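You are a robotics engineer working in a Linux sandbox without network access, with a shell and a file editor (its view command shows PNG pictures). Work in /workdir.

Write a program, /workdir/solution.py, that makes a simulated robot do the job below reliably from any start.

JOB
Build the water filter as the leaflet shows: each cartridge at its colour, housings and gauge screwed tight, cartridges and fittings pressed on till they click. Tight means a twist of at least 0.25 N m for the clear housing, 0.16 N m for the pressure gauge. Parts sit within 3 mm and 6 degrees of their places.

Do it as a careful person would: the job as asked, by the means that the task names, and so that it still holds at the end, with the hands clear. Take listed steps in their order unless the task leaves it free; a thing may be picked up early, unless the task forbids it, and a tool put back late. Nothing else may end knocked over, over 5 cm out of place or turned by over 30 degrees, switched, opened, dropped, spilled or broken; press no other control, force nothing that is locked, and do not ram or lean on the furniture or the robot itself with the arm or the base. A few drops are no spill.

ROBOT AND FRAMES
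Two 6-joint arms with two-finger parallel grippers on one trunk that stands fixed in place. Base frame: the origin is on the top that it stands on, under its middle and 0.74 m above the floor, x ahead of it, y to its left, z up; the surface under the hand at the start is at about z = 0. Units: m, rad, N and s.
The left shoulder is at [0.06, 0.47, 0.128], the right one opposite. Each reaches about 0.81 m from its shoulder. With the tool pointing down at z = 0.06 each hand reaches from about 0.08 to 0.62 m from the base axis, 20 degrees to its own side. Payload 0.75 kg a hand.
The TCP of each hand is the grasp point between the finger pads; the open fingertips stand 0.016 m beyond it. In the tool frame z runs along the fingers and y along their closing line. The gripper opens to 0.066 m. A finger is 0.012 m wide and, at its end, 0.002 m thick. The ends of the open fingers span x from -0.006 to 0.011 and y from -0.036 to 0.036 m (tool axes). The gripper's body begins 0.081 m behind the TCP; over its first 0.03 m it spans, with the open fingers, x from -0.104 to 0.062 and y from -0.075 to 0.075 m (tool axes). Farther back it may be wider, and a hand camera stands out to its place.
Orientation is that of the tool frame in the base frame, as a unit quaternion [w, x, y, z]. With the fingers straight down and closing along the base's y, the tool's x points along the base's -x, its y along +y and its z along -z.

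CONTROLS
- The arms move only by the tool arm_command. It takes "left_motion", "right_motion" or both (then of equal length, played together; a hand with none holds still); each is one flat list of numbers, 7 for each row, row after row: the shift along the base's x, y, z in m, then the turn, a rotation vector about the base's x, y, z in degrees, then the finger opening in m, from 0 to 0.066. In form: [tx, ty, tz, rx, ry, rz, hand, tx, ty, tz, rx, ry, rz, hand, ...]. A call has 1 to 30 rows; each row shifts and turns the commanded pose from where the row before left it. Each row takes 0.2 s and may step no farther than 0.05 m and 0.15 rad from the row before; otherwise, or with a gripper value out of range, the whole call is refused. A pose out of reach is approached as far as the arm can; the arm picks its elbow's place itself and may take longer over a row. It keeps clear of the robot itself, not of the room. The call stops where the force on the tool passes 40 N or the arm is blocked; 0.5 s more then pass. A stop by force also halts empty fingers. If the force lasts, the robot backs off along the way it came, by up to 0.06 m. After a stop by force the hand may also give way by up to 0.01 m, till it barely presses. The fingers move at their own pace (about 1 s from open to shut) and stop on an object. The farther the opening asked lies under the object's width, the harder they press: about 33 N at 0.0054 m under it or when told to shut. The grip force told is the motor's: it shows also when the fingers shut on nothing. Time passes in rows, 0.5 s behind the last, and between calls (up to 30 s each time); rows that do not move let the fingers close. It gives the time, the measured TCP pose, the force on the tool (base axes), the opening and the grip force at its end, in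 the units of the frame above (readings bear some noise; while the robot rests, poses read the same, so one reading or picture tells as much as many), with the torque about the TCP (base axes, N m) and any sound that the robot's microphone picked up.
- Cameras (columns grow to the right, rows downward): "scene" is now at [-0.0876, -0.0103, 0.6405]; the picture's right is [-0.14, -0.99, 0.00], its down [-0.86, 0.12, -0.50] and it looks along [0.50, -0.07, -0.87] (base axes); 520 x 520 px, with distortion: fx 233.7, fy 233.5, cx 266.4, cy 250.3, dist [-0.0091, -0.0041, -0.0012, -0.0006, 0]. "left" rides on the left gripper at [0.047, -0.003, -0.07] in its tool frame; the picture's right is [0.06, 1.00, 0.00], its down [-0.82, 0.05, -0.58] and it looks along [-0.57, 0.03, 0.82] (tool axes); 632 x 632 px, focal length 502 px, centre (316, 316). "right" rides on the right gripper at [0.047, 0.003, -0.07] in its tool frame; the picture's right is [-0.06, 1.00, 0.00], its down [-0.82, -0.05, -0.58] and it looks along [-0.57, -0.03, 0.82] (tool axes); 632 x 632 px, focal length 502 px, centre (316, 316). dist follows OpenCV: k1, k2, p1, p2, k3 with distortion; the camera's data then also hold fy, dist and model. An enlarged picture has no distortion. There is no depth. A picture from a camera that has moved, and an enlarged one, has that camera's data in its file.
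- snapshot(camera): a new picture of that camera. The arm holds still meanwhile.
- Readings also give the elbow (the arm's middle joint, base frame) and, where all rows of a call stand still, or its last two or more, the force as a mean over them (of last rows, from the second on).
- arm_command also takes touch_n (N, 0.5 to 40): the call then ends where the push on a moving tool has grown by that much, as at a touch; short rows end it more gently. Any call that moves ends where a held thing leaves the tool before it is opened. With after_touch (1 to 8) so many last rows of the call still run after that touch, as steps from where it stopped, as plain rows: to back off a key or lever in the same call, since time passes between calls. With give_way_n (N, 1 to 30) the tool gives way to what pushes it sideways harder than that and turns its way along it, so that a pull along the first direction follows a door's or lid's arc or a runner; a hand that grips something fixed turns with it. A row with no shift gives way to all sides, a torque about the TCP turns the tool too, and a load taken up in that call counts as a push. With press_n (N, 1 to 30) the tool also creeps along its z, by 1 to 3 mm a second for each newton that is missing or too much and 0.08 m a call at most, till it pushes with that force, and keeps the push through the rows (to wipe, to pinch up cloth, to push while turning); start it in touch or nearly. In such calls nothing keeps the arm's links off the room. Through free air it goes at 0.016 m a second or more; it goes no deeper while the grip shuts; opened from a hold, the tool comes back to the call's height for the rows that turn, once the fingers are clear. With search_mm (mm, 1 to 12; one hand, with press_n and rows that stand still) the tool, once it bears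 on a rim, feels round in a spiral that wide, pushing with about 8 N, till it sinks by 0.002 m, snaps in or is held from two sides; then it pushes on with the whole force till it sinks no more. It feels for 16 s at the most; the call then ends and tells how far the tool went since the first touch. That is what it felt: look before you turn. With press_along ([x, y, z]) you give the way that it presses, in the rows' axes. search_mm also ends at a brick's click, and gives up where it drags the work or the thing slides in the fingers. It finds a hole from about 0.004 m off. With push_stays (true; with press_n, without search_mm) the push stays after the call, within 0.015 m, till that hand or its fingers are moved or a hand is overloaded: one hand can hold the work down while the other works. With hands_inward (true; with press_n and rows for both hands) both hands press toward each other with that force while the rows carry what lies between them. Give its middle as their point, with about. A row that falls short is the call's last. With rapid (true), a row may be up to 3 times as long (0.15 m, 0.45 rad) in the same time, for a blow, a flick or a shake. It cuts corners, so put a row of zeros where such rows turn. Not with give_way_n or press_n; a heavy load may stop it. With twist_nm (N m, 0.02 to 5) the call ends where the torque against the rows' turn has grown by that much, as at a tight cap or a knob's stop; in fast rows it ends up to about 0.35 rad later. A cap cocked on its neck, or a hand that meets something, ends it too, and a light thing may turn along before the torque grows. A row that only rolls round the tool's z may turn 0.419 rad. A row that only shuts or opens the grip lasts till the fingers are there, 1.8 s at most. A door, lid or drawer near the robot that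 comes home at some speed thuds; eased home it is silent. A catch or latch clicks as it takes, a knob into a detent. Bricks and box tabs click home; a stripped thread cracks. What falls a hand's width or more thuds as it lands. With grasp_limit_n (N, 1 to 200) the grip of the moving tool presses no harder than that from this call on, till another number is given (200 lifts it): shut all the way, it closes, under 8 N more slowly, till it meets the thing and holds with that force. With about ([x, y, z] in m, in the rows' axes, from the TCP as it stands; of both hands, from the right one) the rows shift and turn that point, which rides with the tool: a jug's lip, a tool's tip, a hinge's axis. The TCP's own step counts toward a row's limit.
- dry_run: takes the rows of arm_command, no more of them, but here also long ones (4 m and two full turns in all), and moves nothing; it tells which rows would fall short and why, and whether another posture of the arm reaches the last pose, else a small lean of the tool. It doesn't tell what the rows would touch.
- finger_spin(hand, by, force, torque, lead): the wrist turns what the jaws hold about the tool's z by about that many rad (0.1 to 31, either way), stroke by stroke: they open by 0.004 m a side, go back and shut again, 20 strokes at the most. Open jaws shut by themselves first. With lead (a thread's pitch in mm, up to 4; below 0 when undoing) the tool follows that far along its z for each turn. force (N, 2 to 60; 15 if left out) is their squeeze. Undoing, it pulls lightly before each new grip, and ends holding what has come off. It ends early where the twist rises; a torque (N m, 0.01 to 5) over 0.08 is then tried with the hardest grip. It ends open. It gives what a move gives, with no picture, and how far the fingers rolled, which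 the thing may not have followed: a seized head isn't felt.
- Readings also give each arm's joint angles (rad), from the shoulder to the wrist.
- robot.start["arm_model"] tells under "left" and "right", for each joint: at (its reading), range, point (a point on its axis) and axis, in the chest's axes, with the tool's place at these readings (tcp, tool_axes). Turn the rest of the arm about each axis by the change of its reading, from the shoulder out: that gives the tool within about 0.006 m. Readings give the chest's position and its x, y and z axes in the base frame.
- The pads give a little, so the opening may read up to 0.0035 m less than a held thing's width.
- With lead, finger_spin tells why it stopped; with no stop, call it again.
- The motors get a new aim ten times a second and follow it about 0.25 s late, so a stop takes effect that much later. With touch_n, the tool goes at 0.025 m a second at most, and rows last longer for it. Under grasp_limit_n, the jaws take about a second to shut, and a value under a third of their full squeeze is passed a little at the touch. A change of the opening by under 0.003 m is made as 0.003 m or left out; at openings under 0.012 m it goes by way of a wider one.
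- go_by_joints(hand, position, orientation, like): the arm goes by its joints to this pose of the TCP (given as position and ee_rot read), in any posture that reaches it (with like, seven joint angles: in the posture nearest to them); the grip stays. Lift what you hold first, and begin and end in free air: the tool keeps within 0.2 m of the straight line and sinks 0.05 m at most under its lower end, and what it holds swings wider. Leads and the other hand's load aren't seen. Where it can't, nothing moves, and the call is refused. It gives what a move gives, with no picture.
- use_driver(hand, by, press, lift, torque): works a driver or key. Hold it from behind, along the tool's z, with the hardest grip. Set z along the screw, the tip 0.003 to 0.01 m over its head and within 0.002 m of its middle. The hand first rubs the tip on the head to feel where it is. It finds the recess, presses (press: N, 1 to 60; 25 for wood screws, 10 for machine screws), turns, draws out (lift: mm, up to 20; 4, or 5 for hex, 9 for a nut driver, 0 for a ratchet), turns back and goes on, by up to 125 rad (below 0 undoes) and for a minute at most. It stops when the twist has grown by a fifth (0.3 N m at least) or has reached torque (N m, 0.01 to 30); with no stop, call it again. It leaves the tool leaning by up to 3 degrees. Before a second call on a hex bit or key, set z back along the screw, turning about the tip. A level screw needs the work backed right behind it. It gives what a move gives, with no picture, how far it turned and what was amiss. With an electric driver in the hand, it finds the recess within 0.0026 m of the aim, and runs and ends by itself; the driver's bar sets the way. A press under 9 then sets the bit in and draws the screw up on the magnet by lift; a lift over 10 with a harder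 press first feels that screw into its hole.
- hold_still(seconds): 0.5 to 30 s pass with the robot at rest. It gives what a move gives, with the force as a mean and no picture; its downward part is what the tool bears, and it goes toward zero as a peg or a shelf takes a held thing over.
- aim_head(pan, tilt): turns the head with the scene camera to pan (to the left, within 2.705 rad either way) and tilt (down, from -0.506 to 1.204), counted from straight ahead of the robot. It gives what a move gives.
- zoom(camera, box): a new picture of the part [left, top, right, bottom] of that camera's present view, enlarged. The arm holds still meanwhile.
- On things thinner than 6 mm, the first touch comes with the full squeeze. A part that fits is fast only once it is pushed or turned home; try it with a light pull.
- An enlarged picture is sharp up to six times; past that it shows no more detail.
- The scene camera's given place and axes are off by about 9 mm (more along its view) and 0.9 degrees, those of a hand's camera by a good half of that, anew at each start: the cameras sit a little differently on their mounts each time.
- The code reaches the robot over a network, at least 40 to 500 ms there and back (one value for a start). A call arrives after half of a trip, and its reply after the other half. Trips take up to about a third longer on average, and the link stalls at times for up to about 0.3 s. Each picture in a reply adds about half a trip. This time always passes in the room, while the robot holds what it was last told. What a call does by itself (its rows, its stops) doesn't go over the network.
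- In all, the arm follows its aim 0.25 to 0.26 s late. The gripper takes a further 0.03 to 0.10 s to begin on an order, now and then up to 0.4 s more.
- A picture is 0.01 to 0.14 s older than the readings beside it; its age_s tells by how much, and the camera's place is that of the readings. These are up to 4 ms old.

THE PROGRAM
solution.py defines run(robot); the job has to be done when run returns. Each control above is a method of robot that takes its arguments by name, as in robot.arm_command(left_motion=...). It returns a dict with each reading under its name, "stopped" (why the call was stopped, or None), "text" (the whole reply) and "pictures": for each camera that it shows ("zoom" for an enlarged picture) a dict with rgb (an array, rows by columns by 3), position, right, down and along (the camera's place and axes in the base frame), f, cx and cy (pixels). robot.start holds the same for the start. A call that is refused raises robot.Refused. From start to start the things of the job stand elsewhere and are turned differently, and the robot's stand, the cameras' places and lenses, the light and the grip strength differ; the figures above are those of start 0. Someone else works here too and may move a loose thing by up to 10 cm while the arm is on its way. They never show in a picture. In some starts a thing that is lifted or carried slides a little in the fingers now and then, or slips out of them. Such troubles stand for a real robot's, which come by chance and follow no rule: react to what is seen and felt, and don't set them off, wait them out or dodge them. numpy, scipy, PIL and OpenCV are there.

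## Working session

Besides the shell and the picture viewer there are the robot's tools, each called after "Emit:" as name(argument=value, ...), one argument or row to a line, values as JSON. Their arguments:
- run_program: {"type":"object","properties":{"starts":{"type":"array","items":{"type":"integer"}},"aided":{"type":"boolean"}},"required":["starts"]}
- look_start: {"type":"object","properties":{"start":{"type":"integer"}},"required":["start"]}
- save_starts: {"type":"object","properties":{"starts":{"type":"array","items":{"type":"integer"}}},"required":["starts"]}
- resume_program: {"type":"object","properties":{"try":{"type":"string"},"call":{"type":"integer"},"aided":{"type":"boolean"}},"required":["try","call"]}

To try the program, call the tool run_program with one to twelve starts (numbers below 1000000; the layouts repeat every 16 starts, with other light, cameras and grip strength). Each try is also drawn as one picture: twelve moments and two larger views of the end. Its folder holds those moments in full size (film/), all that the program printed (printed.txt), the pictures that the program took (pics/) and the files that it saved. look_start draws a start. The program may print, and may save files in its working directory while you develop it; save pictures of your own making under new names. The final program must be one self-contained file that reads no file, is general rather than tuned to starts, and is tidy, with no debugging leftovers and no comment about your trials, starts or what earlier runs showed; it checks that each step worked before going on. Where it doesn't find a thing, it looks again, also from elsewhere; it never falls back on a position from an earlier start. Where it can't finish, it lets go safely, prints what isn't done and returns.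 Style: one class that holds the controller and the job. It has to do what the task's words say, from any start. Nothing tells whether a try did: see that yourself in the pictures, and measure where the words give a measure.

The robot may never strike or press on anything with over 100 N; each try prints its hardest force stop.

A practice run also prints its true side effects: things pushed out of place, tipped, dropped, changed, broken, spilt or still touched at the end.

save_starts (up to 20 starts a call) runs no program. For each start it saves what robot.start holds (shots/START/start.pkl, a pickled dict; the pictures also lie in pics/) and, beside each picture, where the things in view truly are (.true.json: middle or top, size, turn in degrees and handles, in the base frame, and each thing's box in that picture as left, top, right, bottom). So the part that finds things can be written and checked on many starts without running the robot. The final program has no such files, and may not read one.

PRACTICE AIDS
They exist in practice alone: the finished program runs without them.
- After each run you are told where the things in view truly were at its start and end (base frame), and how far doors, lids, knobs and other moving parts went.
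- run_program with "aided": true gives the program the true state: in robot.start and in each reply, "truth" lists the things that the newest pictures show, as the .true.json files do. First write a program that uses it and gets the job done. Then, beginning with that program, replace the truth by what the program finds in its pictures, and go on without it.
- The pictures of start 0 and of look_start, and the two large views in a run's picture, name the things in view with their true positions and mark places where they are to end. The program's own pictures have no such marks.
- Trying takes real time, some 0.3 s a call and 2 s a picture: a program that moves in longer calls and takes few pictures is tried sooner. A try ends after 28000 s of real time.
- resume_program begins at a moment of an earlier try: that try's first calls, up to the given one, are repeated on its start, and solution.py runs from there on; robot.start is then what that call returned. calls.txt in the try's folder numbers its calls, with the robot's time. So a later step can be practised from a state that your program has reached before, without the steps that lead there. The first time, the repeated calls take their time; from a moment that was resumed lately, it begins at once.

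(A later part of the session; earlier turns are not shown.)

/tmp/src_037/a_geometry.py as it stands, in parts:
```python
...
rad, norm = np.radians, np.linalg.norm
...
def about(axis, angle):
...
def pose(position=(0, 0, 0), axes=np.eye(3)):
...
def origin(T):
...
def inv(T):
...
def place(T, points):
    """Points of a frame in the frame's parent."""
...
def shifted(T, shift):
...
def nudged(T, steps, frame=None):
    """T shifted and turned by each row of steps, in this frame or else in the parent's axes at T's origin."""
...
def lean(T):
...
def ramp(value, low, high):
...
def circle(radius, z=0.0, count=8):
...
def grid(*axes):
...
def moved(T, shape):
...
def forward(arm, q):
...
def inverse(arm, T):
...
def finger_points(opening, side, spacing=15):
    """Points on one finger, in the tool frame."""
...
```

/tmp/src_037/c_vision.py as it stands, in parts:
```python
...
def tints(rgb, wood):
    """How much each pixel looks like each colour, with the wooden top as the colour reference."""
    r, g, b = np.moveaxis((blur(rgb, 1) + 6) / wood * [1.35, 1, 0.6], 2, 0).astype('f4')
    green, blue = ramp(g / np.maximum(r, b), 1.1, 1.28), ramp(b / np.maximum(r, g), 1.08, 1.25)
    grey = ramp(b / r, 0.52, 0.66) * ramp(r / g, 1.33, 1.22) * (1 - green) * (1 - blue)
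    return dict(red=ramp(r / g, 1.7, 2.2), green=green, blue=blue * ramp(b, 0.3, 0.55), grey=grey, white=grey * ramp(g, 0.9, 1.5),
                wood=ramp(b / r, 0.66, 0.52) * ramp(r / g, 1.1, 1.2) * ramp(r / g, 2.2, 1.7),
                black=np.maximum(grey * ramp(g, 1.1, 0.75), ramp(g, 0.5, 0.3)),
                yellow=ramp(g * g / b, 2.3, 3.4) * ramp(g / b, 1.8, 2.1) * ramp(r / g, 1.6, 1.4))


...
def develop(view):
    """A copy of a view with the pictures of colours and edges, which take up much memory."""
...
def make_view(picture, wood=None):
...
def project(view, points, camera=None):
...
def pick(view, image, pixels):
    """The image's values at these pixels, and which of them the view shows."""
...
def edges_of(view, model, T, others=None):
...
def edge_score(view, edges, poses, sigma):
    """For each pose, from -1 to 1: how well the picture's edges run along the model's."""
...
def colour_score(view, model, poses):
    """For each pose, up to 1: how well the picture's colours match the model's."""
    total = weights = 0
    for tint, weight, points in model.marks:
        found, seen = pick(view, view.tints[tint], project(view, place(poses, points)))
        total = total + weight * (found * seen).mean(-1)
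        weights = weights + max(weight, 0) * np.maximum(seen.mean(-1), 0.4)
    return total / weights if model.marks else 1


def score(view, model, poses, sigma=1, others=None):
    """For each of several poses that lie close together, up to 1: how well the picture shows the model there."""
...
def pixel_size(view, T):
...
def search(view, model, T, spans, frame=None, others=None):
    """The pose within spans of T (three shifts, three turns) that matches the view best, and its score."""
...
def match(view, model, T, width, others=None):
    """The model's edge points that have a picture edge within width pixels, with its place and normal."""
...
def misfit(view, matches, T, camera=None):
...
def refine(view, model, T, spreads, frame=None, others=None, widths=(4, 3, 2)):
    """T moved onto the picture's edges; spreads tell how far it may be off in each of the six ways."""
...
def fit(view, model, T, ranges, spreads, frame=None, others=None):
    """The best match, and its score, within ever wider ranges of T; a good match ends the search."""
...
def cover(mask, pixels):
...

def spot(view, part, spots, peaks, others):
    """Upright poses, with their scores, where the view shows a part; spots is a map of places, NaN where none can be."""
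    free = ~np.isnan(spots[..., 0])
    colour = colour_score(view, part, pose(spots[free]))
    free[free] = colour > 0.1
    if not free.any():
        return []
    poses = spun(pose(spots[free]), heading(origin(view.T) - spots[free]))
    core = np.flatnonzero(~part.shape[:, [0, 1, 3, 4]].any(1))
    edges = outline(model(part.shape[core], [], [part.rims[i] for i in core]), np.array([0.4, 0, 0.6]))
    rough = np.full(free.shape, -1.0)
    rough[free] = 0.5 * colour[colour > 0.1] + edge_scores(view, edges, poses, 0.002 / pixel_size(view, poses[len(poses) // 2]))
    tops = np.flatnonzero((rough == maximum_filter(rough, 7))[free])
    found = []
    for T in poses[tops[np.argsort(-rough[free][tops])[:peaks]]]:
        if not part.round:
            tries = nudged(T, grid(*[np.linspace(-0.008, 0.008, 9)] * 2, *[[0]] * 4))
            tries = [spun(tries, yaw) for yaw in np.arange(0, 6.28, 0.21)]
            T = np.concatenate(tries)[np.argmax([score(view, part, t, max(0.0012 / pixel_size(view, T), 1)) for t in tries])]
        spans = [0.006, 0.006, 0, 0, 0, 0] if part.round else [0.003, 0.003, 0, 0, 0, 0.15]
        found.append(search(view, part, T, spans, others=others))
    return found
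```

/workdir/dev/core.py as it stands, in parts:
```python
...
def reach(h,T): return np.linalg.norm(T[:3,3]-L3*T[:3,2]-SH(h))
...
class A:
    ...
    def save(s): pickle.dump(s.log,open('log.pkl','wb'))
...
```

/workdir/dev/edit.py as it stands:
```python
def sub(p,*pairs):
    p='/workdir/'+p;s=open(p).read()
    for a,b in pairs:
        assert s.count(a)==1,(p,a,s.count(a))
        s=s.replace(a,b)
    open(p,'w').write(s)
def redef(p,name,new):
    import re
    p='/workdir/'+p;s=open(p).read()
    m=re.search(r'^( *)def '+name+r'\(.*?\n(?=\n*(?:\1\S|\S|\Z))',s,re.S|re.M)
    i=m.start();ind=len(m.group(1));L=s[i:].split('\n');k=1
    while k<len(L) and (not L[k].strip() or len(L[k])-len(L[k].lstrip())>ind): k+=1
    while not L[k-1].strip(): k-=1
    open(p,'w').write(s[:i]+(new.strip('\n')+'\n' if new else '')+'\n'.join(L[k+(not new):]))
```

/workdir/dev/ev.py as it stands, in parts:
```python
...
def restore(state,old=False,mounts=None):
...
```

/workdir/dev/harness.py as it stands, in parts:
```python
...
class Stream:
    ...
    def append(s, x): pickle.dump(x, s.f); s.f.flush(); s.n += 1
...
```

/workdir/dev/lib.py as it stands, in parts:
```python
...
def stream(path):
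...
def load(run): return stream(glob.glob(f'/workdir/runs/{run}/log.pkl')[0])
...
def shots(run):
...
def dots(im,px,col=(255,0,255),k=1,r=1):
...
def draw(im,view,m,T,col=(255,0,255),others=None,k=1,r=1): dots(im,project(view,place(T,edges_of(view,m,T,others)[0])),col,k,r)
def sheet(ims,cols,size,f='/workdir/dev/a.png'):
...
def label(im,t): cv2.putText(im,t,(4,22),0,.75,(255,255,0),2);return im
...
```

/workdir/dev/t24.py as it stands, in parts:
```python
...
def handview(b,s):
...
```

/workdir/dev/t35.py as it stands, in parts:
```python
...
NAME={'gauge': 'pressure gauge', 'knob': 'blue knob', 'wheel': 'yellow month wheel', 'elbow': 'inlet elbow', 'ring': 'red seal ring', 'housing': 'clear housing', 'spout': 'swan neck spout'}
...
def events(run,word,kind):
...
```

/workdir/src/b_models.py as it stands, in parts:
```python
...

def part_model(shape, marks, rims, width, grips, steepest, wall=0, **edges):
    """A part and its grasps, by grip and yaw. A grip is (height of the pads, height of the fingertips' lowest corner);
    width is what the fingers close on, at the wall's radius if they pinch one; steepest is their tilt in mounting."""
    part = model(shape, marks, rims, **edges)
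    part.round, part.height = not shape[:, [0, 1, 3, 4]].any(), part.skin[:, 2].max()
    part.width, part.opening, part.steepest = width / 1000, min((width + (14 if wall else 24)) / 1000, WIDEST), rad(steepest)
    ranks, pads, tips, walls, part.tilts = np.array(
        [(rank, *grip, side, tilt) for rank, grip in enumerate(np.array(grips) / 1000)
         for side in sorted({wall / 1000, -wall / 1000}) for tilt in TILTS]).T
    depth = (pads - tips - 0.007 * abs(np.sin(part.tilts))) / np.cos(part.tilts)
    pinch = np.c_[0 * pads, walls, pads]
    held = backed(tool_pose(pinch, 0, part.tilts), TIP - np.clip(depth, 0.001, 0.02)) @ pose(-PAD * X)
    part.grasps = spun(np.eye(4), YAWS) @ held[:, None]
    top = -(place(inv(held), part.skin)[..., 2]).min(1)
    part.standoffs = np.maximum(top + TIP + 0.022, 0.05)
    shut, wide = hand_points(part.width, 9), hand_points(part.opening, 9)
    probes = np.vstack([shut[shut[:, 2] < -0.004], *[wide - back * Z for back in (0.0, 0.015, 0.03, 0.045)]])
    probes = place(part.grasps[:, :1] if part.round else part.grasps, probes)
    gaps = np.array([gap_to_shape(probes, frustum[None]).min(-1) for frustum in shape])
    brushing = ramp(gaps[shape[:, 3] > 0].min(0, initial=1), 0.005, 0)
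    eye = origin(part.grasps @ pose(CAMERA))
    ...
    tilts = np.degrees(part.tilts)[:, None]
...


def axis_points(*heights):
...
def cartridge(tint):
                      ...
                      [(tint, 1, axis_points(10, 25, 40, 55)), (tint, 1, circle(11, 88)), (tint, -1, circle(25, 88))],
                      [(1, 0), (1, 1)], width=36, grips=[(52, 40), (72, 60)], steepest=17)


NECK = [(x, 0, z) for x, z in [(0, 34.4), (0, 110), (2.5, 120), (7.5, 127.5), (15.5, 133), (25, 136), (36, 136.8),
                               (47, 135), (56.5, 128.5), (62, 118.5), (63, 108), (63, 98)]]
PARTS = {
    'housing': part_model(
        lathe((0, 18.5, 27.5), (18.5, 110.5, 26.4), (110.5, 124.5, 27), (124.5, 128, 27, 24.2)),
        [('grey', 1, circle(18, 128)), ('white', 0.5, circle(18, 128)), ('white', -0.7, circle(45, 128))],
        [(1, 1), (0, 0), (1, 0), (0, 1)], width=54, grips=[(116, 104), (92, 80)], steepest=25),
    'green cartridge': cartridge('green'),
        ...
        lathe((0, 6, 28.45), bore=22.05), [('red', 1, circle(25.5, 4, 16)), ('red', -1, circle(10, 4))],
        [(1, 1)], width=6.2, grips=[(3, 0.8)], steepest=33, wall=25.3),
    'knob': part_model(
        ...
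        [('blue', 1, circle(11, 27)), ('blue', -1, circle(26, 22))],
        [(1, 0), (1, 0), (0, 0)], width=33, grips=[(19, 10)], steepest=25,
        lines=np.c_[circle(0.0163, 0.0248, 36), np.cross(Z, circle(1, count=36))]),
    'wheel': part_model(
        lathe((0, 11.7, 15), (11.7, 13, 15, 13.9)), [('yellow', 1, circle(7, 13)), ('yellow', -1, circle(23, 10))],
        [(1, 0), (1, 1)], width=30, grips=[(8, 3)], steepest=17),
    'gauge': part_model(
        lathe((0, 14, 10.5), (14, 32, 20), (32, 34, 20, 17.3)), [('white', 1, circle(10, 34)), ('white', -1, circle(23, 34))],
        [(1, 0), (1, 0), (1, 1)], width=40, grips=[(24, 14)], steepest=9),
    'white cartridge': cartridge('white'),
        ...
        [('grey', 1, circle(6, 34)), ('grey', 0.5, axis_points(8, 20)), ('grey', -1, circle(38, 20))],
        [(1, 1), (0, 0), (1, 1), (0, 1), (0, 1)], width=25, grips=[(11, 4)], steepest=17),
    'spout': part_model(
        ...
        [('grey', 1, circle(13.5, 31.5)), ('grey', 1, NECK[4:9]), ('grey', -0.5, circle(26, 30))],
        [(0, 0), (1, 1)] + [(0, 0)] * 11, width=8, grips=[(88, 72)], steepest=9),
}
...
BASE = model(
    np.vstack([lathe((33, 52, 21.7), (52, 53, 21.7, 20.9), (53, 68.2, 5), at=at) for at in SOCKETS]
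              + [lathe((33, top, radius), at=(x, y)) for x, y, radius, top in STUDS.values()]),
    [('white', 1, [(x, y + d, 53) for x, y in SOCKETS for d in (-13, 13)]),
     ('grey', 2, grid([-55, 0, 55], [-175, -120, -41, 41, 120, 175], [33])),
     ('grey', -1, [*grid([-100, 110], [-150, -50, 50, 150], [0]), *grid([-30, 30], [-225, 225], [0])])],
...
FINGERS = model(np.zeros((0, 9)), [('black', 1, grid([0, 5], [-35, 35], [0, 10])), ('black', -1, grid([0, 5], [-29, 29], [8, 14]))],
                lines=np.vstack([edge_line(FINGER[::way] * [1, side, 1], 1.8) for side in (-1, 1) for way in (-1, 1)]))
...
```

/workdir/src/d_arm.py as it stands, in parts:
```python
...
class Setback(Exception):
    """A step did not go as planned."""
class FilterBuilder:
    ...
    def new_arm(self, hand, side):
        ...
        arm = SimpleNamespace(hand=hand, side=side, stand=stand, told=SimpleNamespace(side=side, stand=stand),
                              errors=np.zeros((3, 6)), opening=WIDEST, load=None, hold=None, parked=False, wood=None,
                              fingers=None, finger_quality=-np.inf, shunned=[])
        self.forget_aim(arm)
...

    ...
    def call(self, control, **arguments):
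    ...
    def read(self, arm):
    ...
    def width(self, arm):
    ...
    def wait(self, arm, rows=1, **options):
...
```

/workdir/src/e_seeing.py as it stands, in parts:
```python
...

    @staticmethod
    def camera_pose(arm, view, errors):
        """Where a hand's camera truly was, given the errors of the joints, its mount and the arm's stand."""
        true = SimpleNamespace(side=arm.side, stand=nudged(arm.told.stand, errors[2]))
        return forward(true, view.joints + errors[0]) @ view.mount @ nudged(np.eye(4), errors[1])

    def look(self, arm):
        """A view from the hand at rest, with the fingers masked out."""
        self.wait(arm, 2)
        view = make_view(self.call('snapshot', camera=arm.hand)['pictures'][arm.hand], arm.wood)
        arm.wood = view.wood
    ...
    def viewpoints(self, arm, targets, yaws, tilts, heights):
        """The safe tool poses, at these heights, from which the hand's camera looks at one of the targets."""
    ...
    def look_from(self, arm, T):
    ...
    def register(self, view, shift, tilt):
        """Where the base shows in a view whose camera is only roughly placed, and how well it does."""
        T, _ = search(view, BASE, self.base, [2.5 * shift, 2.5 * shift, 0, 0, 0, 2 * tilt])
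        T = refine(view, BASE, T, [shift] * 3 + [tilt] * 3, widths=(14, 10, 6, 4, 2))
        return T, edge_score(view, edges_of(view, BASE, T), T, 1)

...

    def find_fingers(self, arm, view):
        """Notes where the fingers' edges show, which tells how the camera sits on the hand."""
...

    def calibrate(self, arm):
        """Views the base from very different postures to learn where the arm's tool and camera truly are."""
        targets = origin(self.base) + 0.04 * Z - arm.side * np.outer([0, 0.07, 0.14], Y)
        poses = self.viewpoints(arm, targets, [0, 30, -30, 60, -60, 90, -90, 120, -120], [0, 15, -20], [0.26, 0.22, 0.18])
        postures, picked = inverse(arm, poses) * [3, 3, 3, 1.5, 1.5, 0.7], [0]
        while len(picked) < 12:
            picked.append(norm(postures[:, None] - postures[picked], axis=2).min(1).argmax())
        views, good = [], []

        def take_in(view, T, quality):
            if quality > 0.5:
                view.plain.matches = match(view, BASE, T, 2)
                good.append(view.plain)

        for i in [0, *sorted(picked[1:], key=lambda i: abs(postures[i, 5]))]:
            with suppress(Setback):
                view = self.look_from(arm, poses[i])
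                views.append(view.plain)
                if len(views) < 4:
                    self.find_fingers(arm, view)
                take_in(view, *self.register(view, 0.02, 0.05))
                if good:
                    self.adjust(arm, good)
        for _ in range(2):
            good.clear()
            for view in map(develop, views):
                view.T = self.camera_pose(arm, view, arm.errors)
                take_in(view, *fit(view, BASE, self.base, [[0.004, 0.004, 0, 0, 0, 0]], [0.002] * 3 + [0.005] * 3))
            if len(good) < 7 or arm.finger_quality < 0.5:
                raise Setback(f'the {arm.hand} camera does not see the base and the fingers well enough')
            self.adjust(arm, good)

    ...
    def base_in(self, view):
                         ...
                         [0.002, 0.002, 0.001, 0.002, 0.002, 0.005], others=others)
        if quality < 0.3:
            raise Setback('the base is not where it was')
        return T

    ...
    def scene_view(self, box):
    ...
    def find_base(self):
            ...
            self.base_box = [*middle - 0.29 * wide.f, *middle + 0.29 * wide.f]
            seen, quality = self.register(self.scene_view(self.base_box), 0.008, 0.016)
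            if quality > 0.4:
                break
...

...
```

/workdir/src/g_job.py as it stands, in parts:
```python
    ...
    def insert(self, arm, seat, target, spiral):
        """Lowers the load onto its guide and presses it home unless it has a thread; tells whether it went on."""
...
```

```bash
cd /workdir/dev; cat > t58.py <<'E'
from lib import *
import os
if not os.path.exists('/tmp/fing.pkl'):
    D=[]
    for d in sorted(glob.glob('/workdir/runs/03[578]_start*')):
        run=d.split('/')[-1]
        try: S=shots(run)
        except Exception: continue
        for h in('left','right'):
            L=[s for s in S if s.h==h][:12]
            if L: D.append((run,h,[(cv2.imencode('.png',s.pic['rgb'])[1],dict(s.pic,rgb=None),s.read) for s in L]))
    pickle.dump(D,open('/tmp/fing.pkl','wb'))
D=pickle.load(open('/tmp/fing.pkl','rb'))
def fv(x): v=develop(make_view(dict(x[1],rgb=cv2.imdecode(x[0],1))));return v
if __name__=='__main__':
  ims=[]
  for run,h,L in D:
    Q=[]
    for x in L[:3]:
        v=fv(x);T,q=fit(v,FINGERS,x[2],[[0.016]*3+[0]*3],[0.003]*3+[0.008]*3);Q.append((q,T,v,x))
    q,T,v,x=max(Q,key=lambda a:a[0]);print(run[9:],h[0],'%.2f'%q,(1e3*origin(inv(x[2])@T)).round(),end=' | ')
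    if q<.62: im=v.rgb.copy();draw(im,v,FINGERS,T,r=1);ims.append(label(im[150:500],f'{run} {h} {q:.2f}'))
  ims=ims[:6];ims+=[ims[0]*0]*(len(ims)%2);Image.fromarray(np.vstack([np.hstack(ims[i:i+2]) for i in range(0,len(ims),2)])).save('a.png')
E
python t58.py
```

```text
103 l 0.95 [ 6.  2. -8.] | 104 l 0.83 [ 0. -1.  2.] | 113 l 0.84 [ 3.  1. -2.] | 113 r 0.93 [ 5. -5. -2.] | 115 l 0.93 [-0. -5. -1.] | 115 r 0.72 [  1.   0. -10.] | 122 l 0.89 [ 0.  2. -8.] | 122 r 0.81 [-2. -0.  2.] | 125 l 0.74 [-7. -1.  5.] | 125 r 0.82 [ 1. -1.  1.] | 128 l 0.88 [ 1. -0. -3.] | 128 r 0.47 [ -8.  -5. -18.] | 129 l 0.82 [ 3. -3.  1.] | 129 r 0.75 [-3. -6.  8.] | 130 l 0.91 [ 1.  3. -7.] | 130 r 0.68 [-0. -1.  0.] | 131 l 0.96 [-3.  2. 16.] | 131 r 0.92 [1. 4. 0.] | 132 l 0.93 [ 3.  1. -1.] | 132 r 0.74 [-1. -0.  4.] | 134 l 0.86 [-6.  3.  8.] | 137 l 0.92 [ 9. -2. -8.] | 137 r 0.93 [ 5. -2. -2.] | 139 l 0.86 [-6.  3.  8.] | 139 r 0.56 [ 6.  1. -8.] | 
```

View /workdir/dev/a.png

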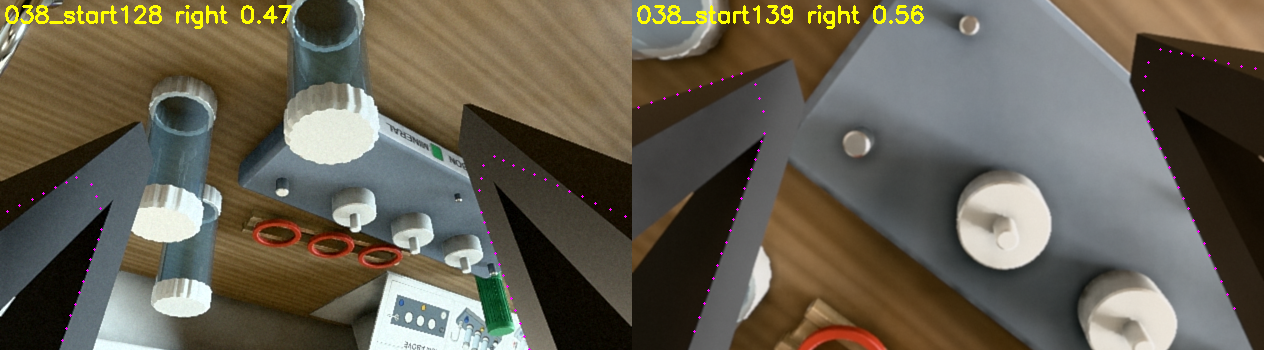

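```bash
cd /workdir/dev; cat > t59.py <<'E'
from t58 import *
ims=[]
for run,h,L in D:
    if len(L)<8: continue
    x=L[0];v=develop(make_view(dict(x[1],rgb=np.mean([cv2.imdecode(y[0],1) for y in L],0))))
    T,q=fit(v,FINGERS,x[2],[[0.016]*3+[0]*3],[0.003]*3+[0.008]*3)
    print(run[9:],h[0],'%.2f'%q,(1e3*origin(inv(x[2])@T)).round(),end=' | ')
    im=v.rgb.astype('u1');draw(im,v,FINGERS,T,r=1);ims.append((q,label(im[150:500],f'{run} {h} {q:.2f}')))
ims=[i for q,i in sorted(ims,key=lambda a:a[0])[:4]];Image.fromarray(np.vstack([np.hstack(ims[i:i+2]) for i in range(0,len(ims),2)])).save('a.png')
E
python t59.py
```

```text
103 l 0.91 [ 6.  2. -8.] | 104 l 0.74 [ 0. -1.  2.] | 113 l 0.88 [ 3.  1. -2.] | 113 r 0.89 [ 5. -5. -2.] | 115 l 0.77 [ 0. -6. -1.] | 115 r 0.86 [  1.   0. -10.] | 122 l 0.98 [ 0.  2. -8.] | 122 r 0.96 [-2. -0.  2.] | 125 l 0.78 [-7. -1.  5.] | 125 r 0.75 [ 1. -1.  0.] | 128 l 0.89 [ 1. -0. -3.] | 128 r 0.76 [-11.  -3.   4.] | 129 l 0.65 [ 3. -3.  2.] | 129 r 0.67 [-3. -6.  8.] | 130 l 0.88 [ 1.  3. -7.] | 130 r 0.77 [-0. -1.  0.] | 131 l 0.81 [-3.  2. 16.] | 131 r 0.82 [ 1.  4. -0.] | 132 l 0.72 [ 3.  2. -0.] | 132 r 0.70 [-1. -0.  4.] | 134 l 0.74 [-7.  3.  8.] | 137 l 0.99 [ 9. -2. -8.] | 137 r 0.98 [ 5. -2. -2.] | 139 l 0.84 [-7.  3.  7.] | 139 r 0.62 [3. 3. 5.] | 
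```

View /workdir/dev/a.png

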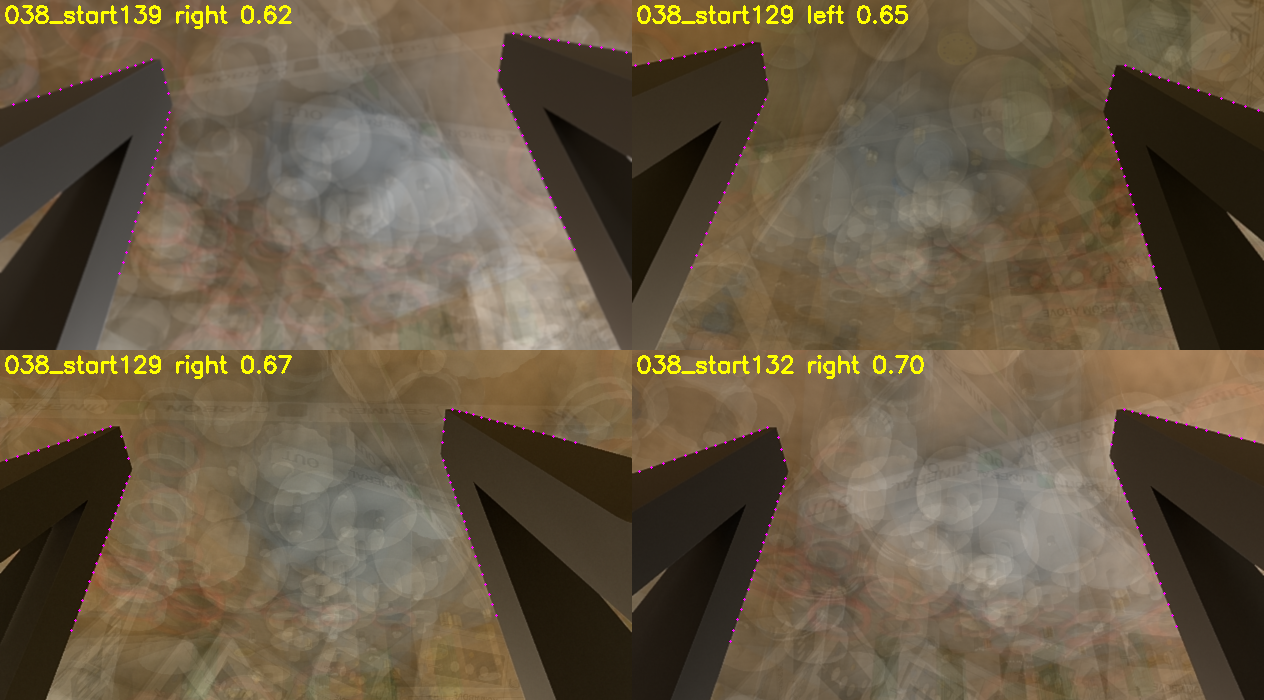

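```bash
cd /workdir; cat > /tmp/e2.py <<'E'
import sys;sys.path.insert(0,'/workdir/dev')
from edit import *
redef('src/e_seeing.py','look','''
    def mount_view(self, arm, view):
        """Places a hand's view by the arm's calibration and masks the fingers out."""
        view.T, fingers = self.camera_pose(arm, view, arm.errors), np.zeros_like(view.open)
        for side in (-1, 1):
            points = finger_points(view.width, side, 9)
            cover(fingers, project(view, place(forward(arm, view.joints + arm.errors[0]), points[points[:, 2] > -0.045])))
        view.open = 1 - cv2.dilate(fingers, np.ones((15, 15), 'u1'))
        return develop(view)

    def look(self, arm):
        """A view from the hand at rest."""
        self.wait(arm, 2)
        view = make_view(self.call('snapshot', camera=arm.hand)['pictures'][arm.hand], arm.wood)
        arm.wood = view.wood
        view.joints, view.mount, view.width = inverse(arm.told, self.read(arm)), inv(self.read(arm)) @ view.T, self.width(arm)
        return self.mount_view(arm, view)
''')
redef('src/e_seeing.py','adjust','''
    def adjust(self, arm, views, fingers=None):
        """Fits an arm's errors so that its views show the base, and the fingers, where they are; gives the views it trusts."""
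        views = [view for view in views if view.quality > max(0.22, 0.6 * max(other.quality for other in views))]
        if not views:
            return views
        spreads = np.array([[0.02, 0.01, 0.01, 0.04, 0.04, 0.04], [0.005] * 3 + [0.008] * 3,
                            [0.02, 0.02, 0.005, 0.005, 0.005, 0.03]])
        stack = SimpleNamespace(joints=np.array([view.joints for view in views]), mount=views[0].mount)

        def misfits(x):
            errors = x.reshape(3, 6) * spreads
            own = misfit(views[0], fingers, np.eye(4), stack.mount @ nudged(np.eye(4), errors[1])) if fingers else []
            return np.concatenate([x, own, *(misfit(view, view.matches, self.base, camera)
                                             for view, camera in zip(views, self.camera_pose(arm, stack, errors)))])

        x = (arm.errors / spreads).ravel()
        for scale in (20, 0.7):
            x = least_squares(misfits, x, loss='soft_l1', f_scale=scale, max_nfev=15).x
        arm.errors = x.reshape(3, 6) * spreads
        arm.stand = nudged(arm.told.stand, arm.errors[2])
        return views
''')
redef('src/e_seeing.py','find_fingers','''
    @staticmethod
    def find_fingers(views):
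        """The fingers' edges in the mean of several views, where all else is blurred; they tell how the camera sits."""
        view = develop(SimpleNamespace(**{**vars(views[0]), 'T': views[0].mount, 'open': np.ones_like(views[0].open),
                                          'rgb': sum(view.rgb.astype('f4') for view in views) / len(views)}))
        T, quality = max((fit(view, FINGERS, pose(shift * Z), [[0.016, 0.016, 0.005, 0, 0, 0]], [0.003] * 3 + [0.008] * 3)
                          for shift in np.linspace(-0.018, 0.018, 5)), key=lambda item: item[1])
        return match(view, FINGERS, T, 2) if quality > 0.35 else None
''')
redef('src/e_seeing.py','calibrate','''
    def calibrate(self, arm):
        """Views the base from very different postures to learn where the arm's tool and camera truly are."""
        targets = origin(self.base) + 0.04 * Z - arm.side * np.outer([0, 0.07, 0.14], Y)
        poses = self.viewpoints(arm, targets, [0, 30, -30, 60, -60, 90, -90, 120, -120], [0, 15, -20], [0.26, 0.22, 0.18])
        postures, picked = inverse(arm, poses) * [3, 3, 3, 1.5, 1.5, 0.7], [0]
        while len(picked) < 24:
            picked.append(norm(postures[:, None] - postures[picked], axis=2).min(1).argmax())
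        views = []

        def take_in(view, T):
            view.plain.quality = edge_score(view, edges_of(view, BASE, T), T, 1)
            view.plain.matches = match(view, BASE, T, 2)

        for first, *rest in (picked[:12], picked[12:]):
            for i in [first, *sorted(rest, key=lambda i: abs(postures[i, 5]))]:
                with suppress(Setback):
                    view = self.look_from(arm, poses[i])
                    take_in(view, self.register(view, 0.02, 0.05))
                    views.append(view.plain)
                    self.adjust(arm, views)
            fingers = len(views) > 7 and self.find_fingers(views)
            if fingers and len(self.adjust(arm, views, fingers)) > 3:
                for _ in range(2):
                    for view in (self.mount_view(arm, view) for view in views):
                        take_in(view, fit(view, BASE, self.base, [[0.004, 0.004, 0, 0, 0, 0]], [0.002] * 3 + [0.005] * 3)[0])
                    trusted = self.adjust(arm, views, fingers)
                if len(trusted) > 6:
                    return
        raise Setback(f'the {arm.hand} camera does not see the base and the fingers well enough')
''')
sub('src/e_seeing.py',('''and how well it does."""
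        T, _ = search(view, BASE, self.base, [2.5''','''@@"""
        T, _ = search(view, BASE, self.base, [2.5'''),(', @@','.'),
("""        T = refine(view, BASE, T, [shift] * 3 + [tilt] * 3, widths=(14, 10, 6, 4, 2))
        return T, edge_score(view, edges_of(view, BASE, T), T, 1)""","""        return refine(view, BASE, T, [shift] * 3 + [tilt] * 3, widths=(14, 10, 6, 4, 2))"""),
("""            seen, quality = self.register(self.scene_view(self.base_box), 0.008, 0.016)
            if quality > 0.4:""","""            view = self.scene_view(self.base_box)
            seen = self.register(view, 0.008, 0.016)
            if edge_score(view, edges_of(view, BASE, seen), seen, 1) > 0.35:"""),
("""        if quality < 0.3:
            raise Setback('the base is not where it was')
        return T""","""        return T if quality > 0.3 else self.base"""))
sub('src/d_arm.py',("""wood=None,
                              fingers=None, finger_quality=-np.inf, shunned=[])""","""wood=None, shunned=[])"""))
E
python /tmp/e2.py; cd dev; cat > t60.py <<'E'
from ev import *
data=[];ims=[]
for d in sorted(glob.glob('/workdir/runs/038_start*')):
    run=d.split('/')[-1];S=shots(run);I={s.i:k for k,s in enumerate(S)}
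    for name,i,pi,state in stream(d+'/events.pkl'):
        if name!='fallen' or i not in I: continue
        b=restore(state);s=S[I[i]];part=b.parts[pi]
        if s.h=='scene': print('no hand view',run,i);continue
        arm,v=handview(b,s);t=min([t for t in s.truth if t['name']==NAME.get(part.kind,part.kind)],key=lambda t:norm(origin(part.T)-t['centre']))
        sc=[x for x in S[:I[i]] if x.h=='scene'][-4:];V=[make_view(x.pic) for x in sc]
        for x in V: x.T=b.scene_fix@x.T
        B=pose([min((.265,.315,.365),key=lambda x:abs(x-b.B0[0,3])),min((0,-.05),key=lambda y:abs(y-b.B0[1,3])),0]);c=place(b.B0@inv(B),np.array(t['centre']))[0]
        data.append(SimpleNamespace(run=run,i=i,kind=part.kind,pi=pi,state=state,view=v.plain,scene=V,t=t,c=c))
pickle.dump(data,open('/tmp/fallen.pkl','wb'))
print(data[0].t)
for d in sorted(data,key=lambda d:d.kind):
    v=d.view;c=project(v,d.c[None])[0];h=(.04 if d.kind in('gauge','knob','wheel','elbow') else .075)/pixel_size(v,pose(d.c));k=110/h
    ims.append(label(cv2.warpAffine(v.rgb,np.array([[k,0,110-c[0]*k],[0,k,110-c[1]*k]]),(220,220),flags=cv2.INTER_CUBIC),f"{d.run[-3:]} {d.t['tilt']}"))
sheet(ims,6,220)
E
grep -n "def handview" -A12 t35.py; python t60.py
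```

```text
{'name': 'pressure gauge', 'centre': [0.378, 0.367, 0.02], 'size': [0.04, 0.04, 0.034], 'yaw': 8.0, 'tilt': 90, 'foot_top_z': [-0.007, 0.047]}
```

View /workdir/dev/a.png

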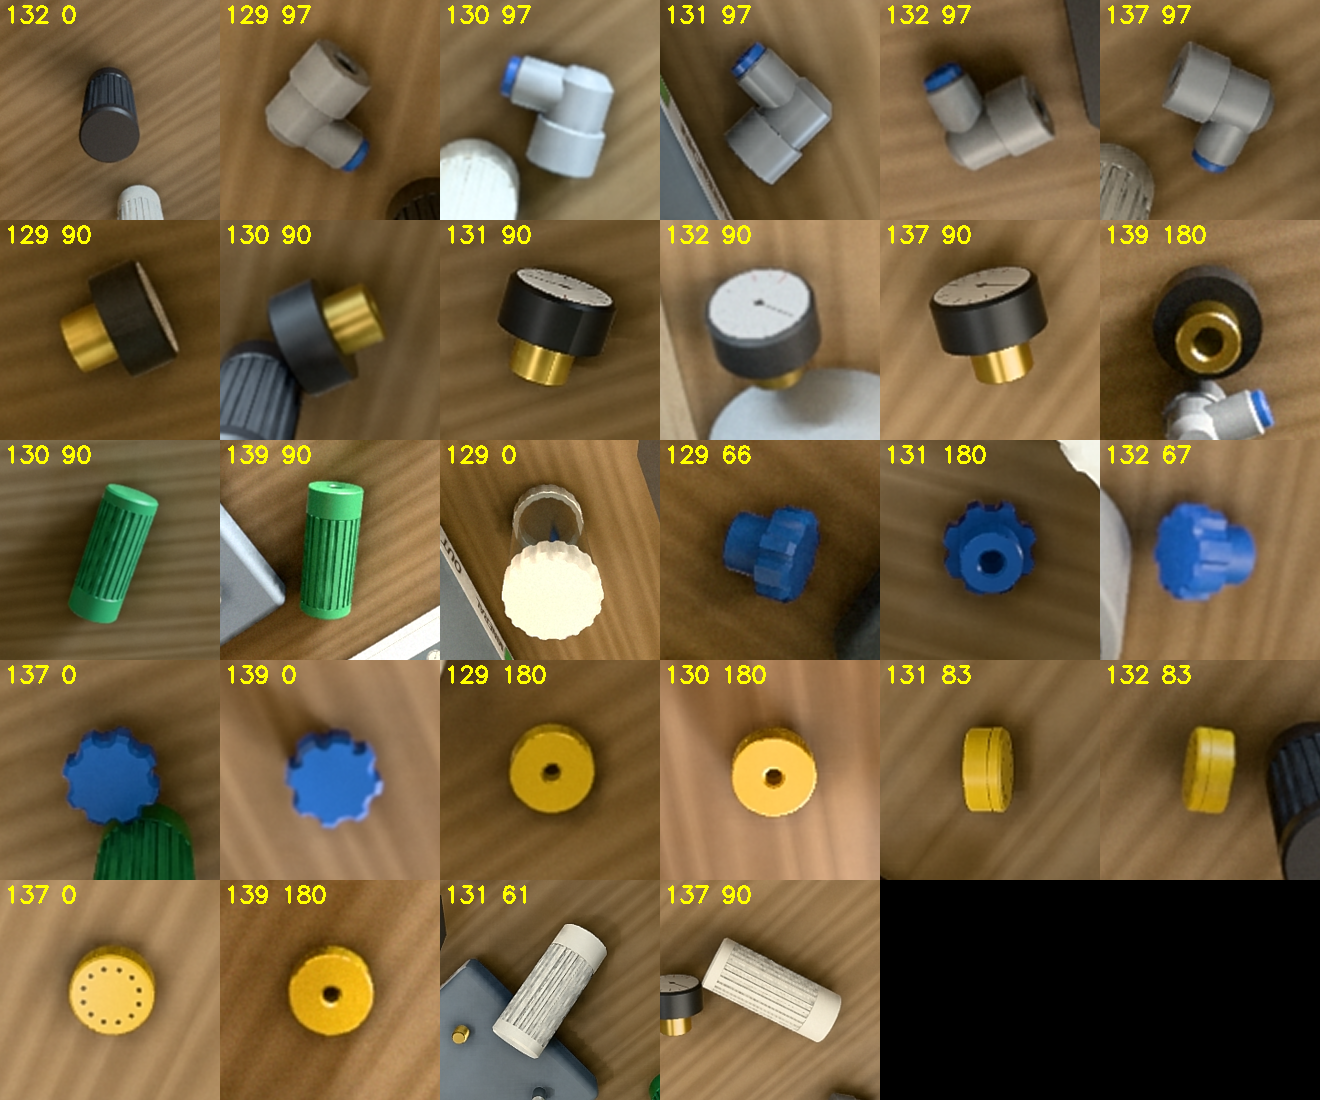

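```bash
cd /workdir; cat > /tmp/e3.py <<'E'
import sys;sys.path.insert(0,'/workdir/dev')
from edit import *
redef('src/b_models.py','model','''
def model(shape, marks, rims=None, lines=np.zeros((0, 6)), fallen=()):
    """Marks are (colour, weight, points), and fallen has those that count once the thing has toppled;
    rims tell which ends of each frustum show as an edge."""
    marks, fallen = ([(tint, weight, np.array(points) / 1000) for tint, weight, points in some] for some in (marks, fallen))
    return SimpleNamespace(shape=shape, lines=lines, rims=rims or [(1, 1)] * len(shape), marks=marks, fallen=fallen,
                           skin=np.vstack([lines[:, :3], *map(skin, shape)]))
''')
sub('src/b_models.py',("steepest, wall=0, **edges):","steepest, waist, rests, wall=0, bored=False, **looks):"),
('''steepest is their tilt in mounting."""
    part = model(shape, marks, rims, **edges)
''','''steepest is their tilt in mounting.
    Once it has fallen it rests at one of the (lean, roll) and is taken by its waist; a bored part's ends differ by a hole alone."""
    part = model(shape, marks, rims, **looks)
    part.waist, part.bored = waist / 1000, bored
    rests = pose(axes=np.array([about(Y, tilt) @ about(Z, roll) for tilt, roll in rad([(0, 0), *rests])]))
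    points = place(rests, part.skin)
    part.rests = shifted(rests, -np.c_[(points.min(1) + points.max(1))[:, :2] / 2, points[..., 2].min(1)])
'''),
("""width=36, grips=[(52, 40), (72, 60)], steepest=17)""","""width=36, grips=[(52, 40), (72, 60)], steepest=17,
                      waist=52, rests=[(90, 0), (65, 0)], bored=True, fallen=[(tint, 1, axis_points(8, 26, 44, 62, 80))])"""),
("""grips=[(116, 104), (92, 80)], steepest=25),""","""grips=[(116, 104), (92, 80)], steepest=25,
        waist=92, rests=[(90, 0)], fallen=[('grey', 1, axis_points(30, 60, 90, 120)), ('white', 1, axis_points(114, 124))]),"""),
("steepest=33, wall=25.3),","steepest=33, waist=3, rests=[], wall=25.3),"),
("""grips=[(19, 10)], steepest=25,
""","""grips=[(19, 10)], steepest=25,
        waist=19, rests=[(66, 0), (90, 0), (180, 0)], bored=True, fallen=[('blue', 1, [*circle(9, 2), *circle(14, 20)])],
"""),
("grips=[(8, 3)], steepest=17),","""grips=[(8, 3)], steepest=17,
        waist=6.5, rests=[(90, 0), (180, 0)], bored=True, fallen=[('yellow', 1, circle(10, 6.5))]),"""),
("grips=[(24, 14)], steepest=9),","""grips=[(24, 14)], steepest=9,
        waist=23, rests=[(56, 0), (90, 0), (180, 0)], fallen=[('odd', 1, circle(15, 22)), ('yellow', 0.5, circle(7, 2))]),"""),
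("grips=[(11, 4)], steepest=17),","""grips=[(11, 4)], steepest=17,
        waist=25, rests=[(97, 80), (97, -80)], fallen=[('grey', 1, [*circle(8, 8), *circle(6, 25)]), ('blue', 0.5, [(26, 0, 25)])]),"""),
("grips=[(88, 72)], steepest=9),","""grips=[(88, 72)], steepest=9,
        waist=17, rests=[(97, 85), (97, -85)], fallen=[('odd', 1, [*axis_points(8, 20, 60, 85), *NECK])]),"""))
sub('src/c_vision.py',("""    return dict(red=ramp(r / g, 1.7, 2.2), green=green, blue=blue * ramp(b, 0.3, 0.55), grey=grey, white=grey * ramp(g, 0.9, 1.5),
                wood=ramp(b / r, 0.66, 0.52) * ramp(r / g, 1.1, 1.2) * ramp(r / g, 2.2, 1.7),
                black=np.maximum(grey * ramp(g, 1.1, 0.75), ramp(g, 0.5, 0.3)),
                yellow=ramp(g * g / b, 2.3, 3.4) * ramp(g / b, 1.8, 2.1) * ramp(r / g, 1.6, 1.4))
""","""    wooden = ramp(b / r, 0.66, 0.52) * ramp(r / g, 1.1, 1.2) * ramp(r / g, 2.2, 1.7)
    black = np.maximum(grey * ramp(g, 1.1, 0.75), ramp(g, 0.5, 0.3))
    yellow = ramp(g * g / b, 2.3, 3.4) * ramp(g / b, 1.8, 2.1) * ramp(r / g, 1.6, 1.4)
    return dict(red=ramp(r / g, 1.7, 2.2), green=green, blue=blue * ramp(b, 0.3, 0.55), grey=grey, white=grey * ramp(g, 0.9, 1.5),
                wood=wooden, black=black, yellow=yellow, odd=np.max([1 - wooden, black, yellow], 0))
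"""),
("""    total = weights = 0
    for tint, weight, points in model.marks:
""","""    total = weights = 0
    for tint, weight, points in model.fallen if model.fallen and lean(poses).mean() > 0.8 else model.marks:
"""))
s=open('/workdir/src/c_vision.py').read()
s=s.replace("def spot(view,",'''def right_way_round(view, part, T):
    """T, or T turned end for end if the end that faces the camera shows a hole where none belongs, or the reverse."""
    eye = place(inv(T), origin(view.T))[0]
    if not part.bored or abs(eye[2] - part.height / 2) < part.height / 2 + 0.4 * norm(eye):
        return T
    rings = np.array([circle(radius, part.height * (eye[2] > 0), 12) for radius in (0.0015, 0.0075)])
    colours, seen = pick(view, view.rgb, project(view, place(T, rings)))
    middle, face = np.median(colours.sum(-1), 1) + 15
    if not seen.all() or (middle < 0.8 * face) == (eye[2] < 0):
        return T
    return T @ pose(part.height * Z, about(Y, np.pi))


def resting(view, part, rests, reach, others):
    """The best match, and its score, of a part that rests in one of these poses, turned any way and shifted up to reach."""
    found, lever = [], np.ptp(part.skin, axis=0).max() / 2
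    shifts = grid(*[np.linspace(-reach, reach, 13)] * 2, [0])
    for rest in rests:
        spin = int(not part.round or abs(rest[2, 2]) < 0.99)
        middle = pose(place(rest, part.skin).mean(0))
        tries = [shifted(nudged(rest, [0, 0, 0, 0, 0, yaw], middle), shifts) for yaw in np.arange(0, 6.28 * spin + 1e-3, 0.0045 / lever)]
        T = np.concatenate(tries)[np.argmax([score(view, part, poses, max(reach / 12 / pixel_size(view, rest), 1)) for poses in tries])]
        found.append(fit(view, part, T, [[0.003, 0.003, 0, 0, 0, 0.12 * spin]], freedom(part, T), others=others))
    return max(found, key=lambda item: item[1])


def freedom(part, T):
    """How far off the first match of a resting part may be, in each of the six ways."""
    askew = abs(T[2, 2]) < 0.95
    return [0.003, 0.003, 0.002, 0.05 * askew, 0.05 * askew, 0.05 * (askew or not part.round)]


def spot(view,''',1)
open('/workdir/src/c_vision.py','w').write(s)
E
python /tmp/e3.py; cd dev; cat > t61.py <<'E'
from ev import *
data=pickle.load(open('/tmp/fallen.pkl','rb'));ims=[];rng=np.random.default_rng(1)
for d in sorted(data,key=lambda d:d.kind):
    if sys.argv[1:] and d.kind not in sys.argv[1:]: continue
    b=restore(d.state);v=develop(d.view);m=PARTS[d.kind];t0=time.time();near=d.c*[1,1,0]+np.r_[rng.uniform(-.012,.012,2),0]
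    oth=moved(b.base,BASE.shape)
    R=[resting(v,m,[shifted(r,near)],.024,oth) for r in m.rests];T,q=max(R,key=lambda x:x[1]);T=right_way_round(v,m,T)
    c=place(T,np.array([{'elbow':.0075}.get(d.kind,0),0,m.height/2]))[0]
    print(d.run[-3:],d.kind[:7],d.t['tilt'],'L%.0f'%np.degrees(lean(T)),(1e3*(c-d.c)).round(1),np.round([r[1] for r in R],2),'%.1fs'%(time.time()-t0))
    c=project(v,d.c[None])[0];h=(.04 if d.kind in('gauge','knob','wheel','elbow') else .075)/pixel_size(v,pose(d.c));k=110/h
    im=cv2.warpAffine(v.rgb,np.array([[k,0,110-c[0]*k],[0,k,110-c[1]*k]]),(220,220),flags=cv2.INTER_CUBIC)
    dots(im,(project(v,place(T,edges_of(v,m,T)[0]))-c)*k+110);dots(im,(project(v,origin(T)[None])-c)*k+110,(0,255,255),r=3)
    ims.append(label(im,f"{d.run[-3:]} {d.t['tilt']} {q:.2f}"))
sheet(ims,6,220)
E
python t61.py
```

```text
132 black c 0 L0 [-0.8 -0.6 -0.5] [0.79 0.29 0.15] 0.9s
129 elbow 97 L96 [-1.  -0.1  1.6] [0.4  0.49 0.29] 0.8s
130 elbow 97 L95 [0.7 1.4 2.7] [0.37 0.64 0.05] 1.0s
131 elbow 97 L97 [ 0.4 -0.6  1.2] [0.37 0.56 0.13] 1.0s
132 elbow 97 L96 [-0.9 -1.9  1.3] [0.39 0.12 0.47] 0.6s
137 elbow 97 L96 [-0.   1.8  2. ] [0.48 0.17 0.5 ] 0.8s
129 gauge 90 L93 [-0.4  3.1 -1. ] [-0.1   0.28  0.52  0.06] 0.5s
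130 gauge 90 L88 [-0.6 -0.  -0.5] [-0.19  0.16  0.52  0.03] 0.5s
131 gauge 90 L93 [-0.1  0.6 -1.6] [-0.11  0.39  0.62  0.14] 0.5s
132 gauge 90 L89 [-1.9 -2.5  0.2] [0.52 0.5  0.66 0.27] 0.4s
137 gauge 90 L93 [ 0.3  1.2 -1.6] [-0.08  0.19  0.6   0.12] 0.4s
139 gauge 180 L180 [-0.8 -1.  -2.2] [0.19 0.32 0.19 0.72] 0.5s
130 green c 90 L91 [3.6 0.3 1.2] [0.13 0.84 0.55] 0.8s
139 green c 90 L91 [ 0.2 -0.2  0.6] [0.19 0.86 0.51] 0.6s
129 housing 0 L0 [ 0.2 -1.3  2. ] [0.66 0.08] 0.8s
129 knob 66 L180 [-1.3 -0.9 -1.3] [0.66 0.61 0.47 0.4 ] 0.2s
131 knob 180 L180 [-1.9 -1.2 -3. ] [0.79 0.47 0.35 0.58] 0.2s
132 knob 67 L66 [-3.8 -4.  -0.7] [0.6  0.72 0.65 0.26] 0.3s
137 knob 0 L0 [ 1.7 -0.1 -2.2] [0.85 0.54 0.38 0.53] 0.2s
139 knob 0 L0 [ 0.   2.  -3.4] [0.8  0.55 0.4  0.58] 0.2s
129 wheel 180 L180 [-0.6  1.1  0.2] [0.88 0.41 0.9 ] 0.2s
130 wheel 180 L180 [-1.1  0.8  0.9] [0.87 0.53 0.87] 0.2s
131 wheel 83 L89 [-2.1 -1.3 -0.4] [0.46 0.59 0.39] 0.2s
132 wheel 83 L90 [ 0.5  0.3 -0.3] [0.21 0.51 0.1 ] 0.2s
137 wheel 0 L0 [ 0.9 -0.  -0.4] [0.93 0.35 0.87] 0.1s
139 wheel 180 L180 [0.  0.5 0.5] [0.86 0.39 0.87] 0.1s
131 white c 61 L64 [ 0.4 -0.6  0.3] [0.22 0.42 0.75] 0.6s
137 white c 90 L88 [0.9 1.5 2.5] [-0.05  0.87  0.45] 0.7s
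```

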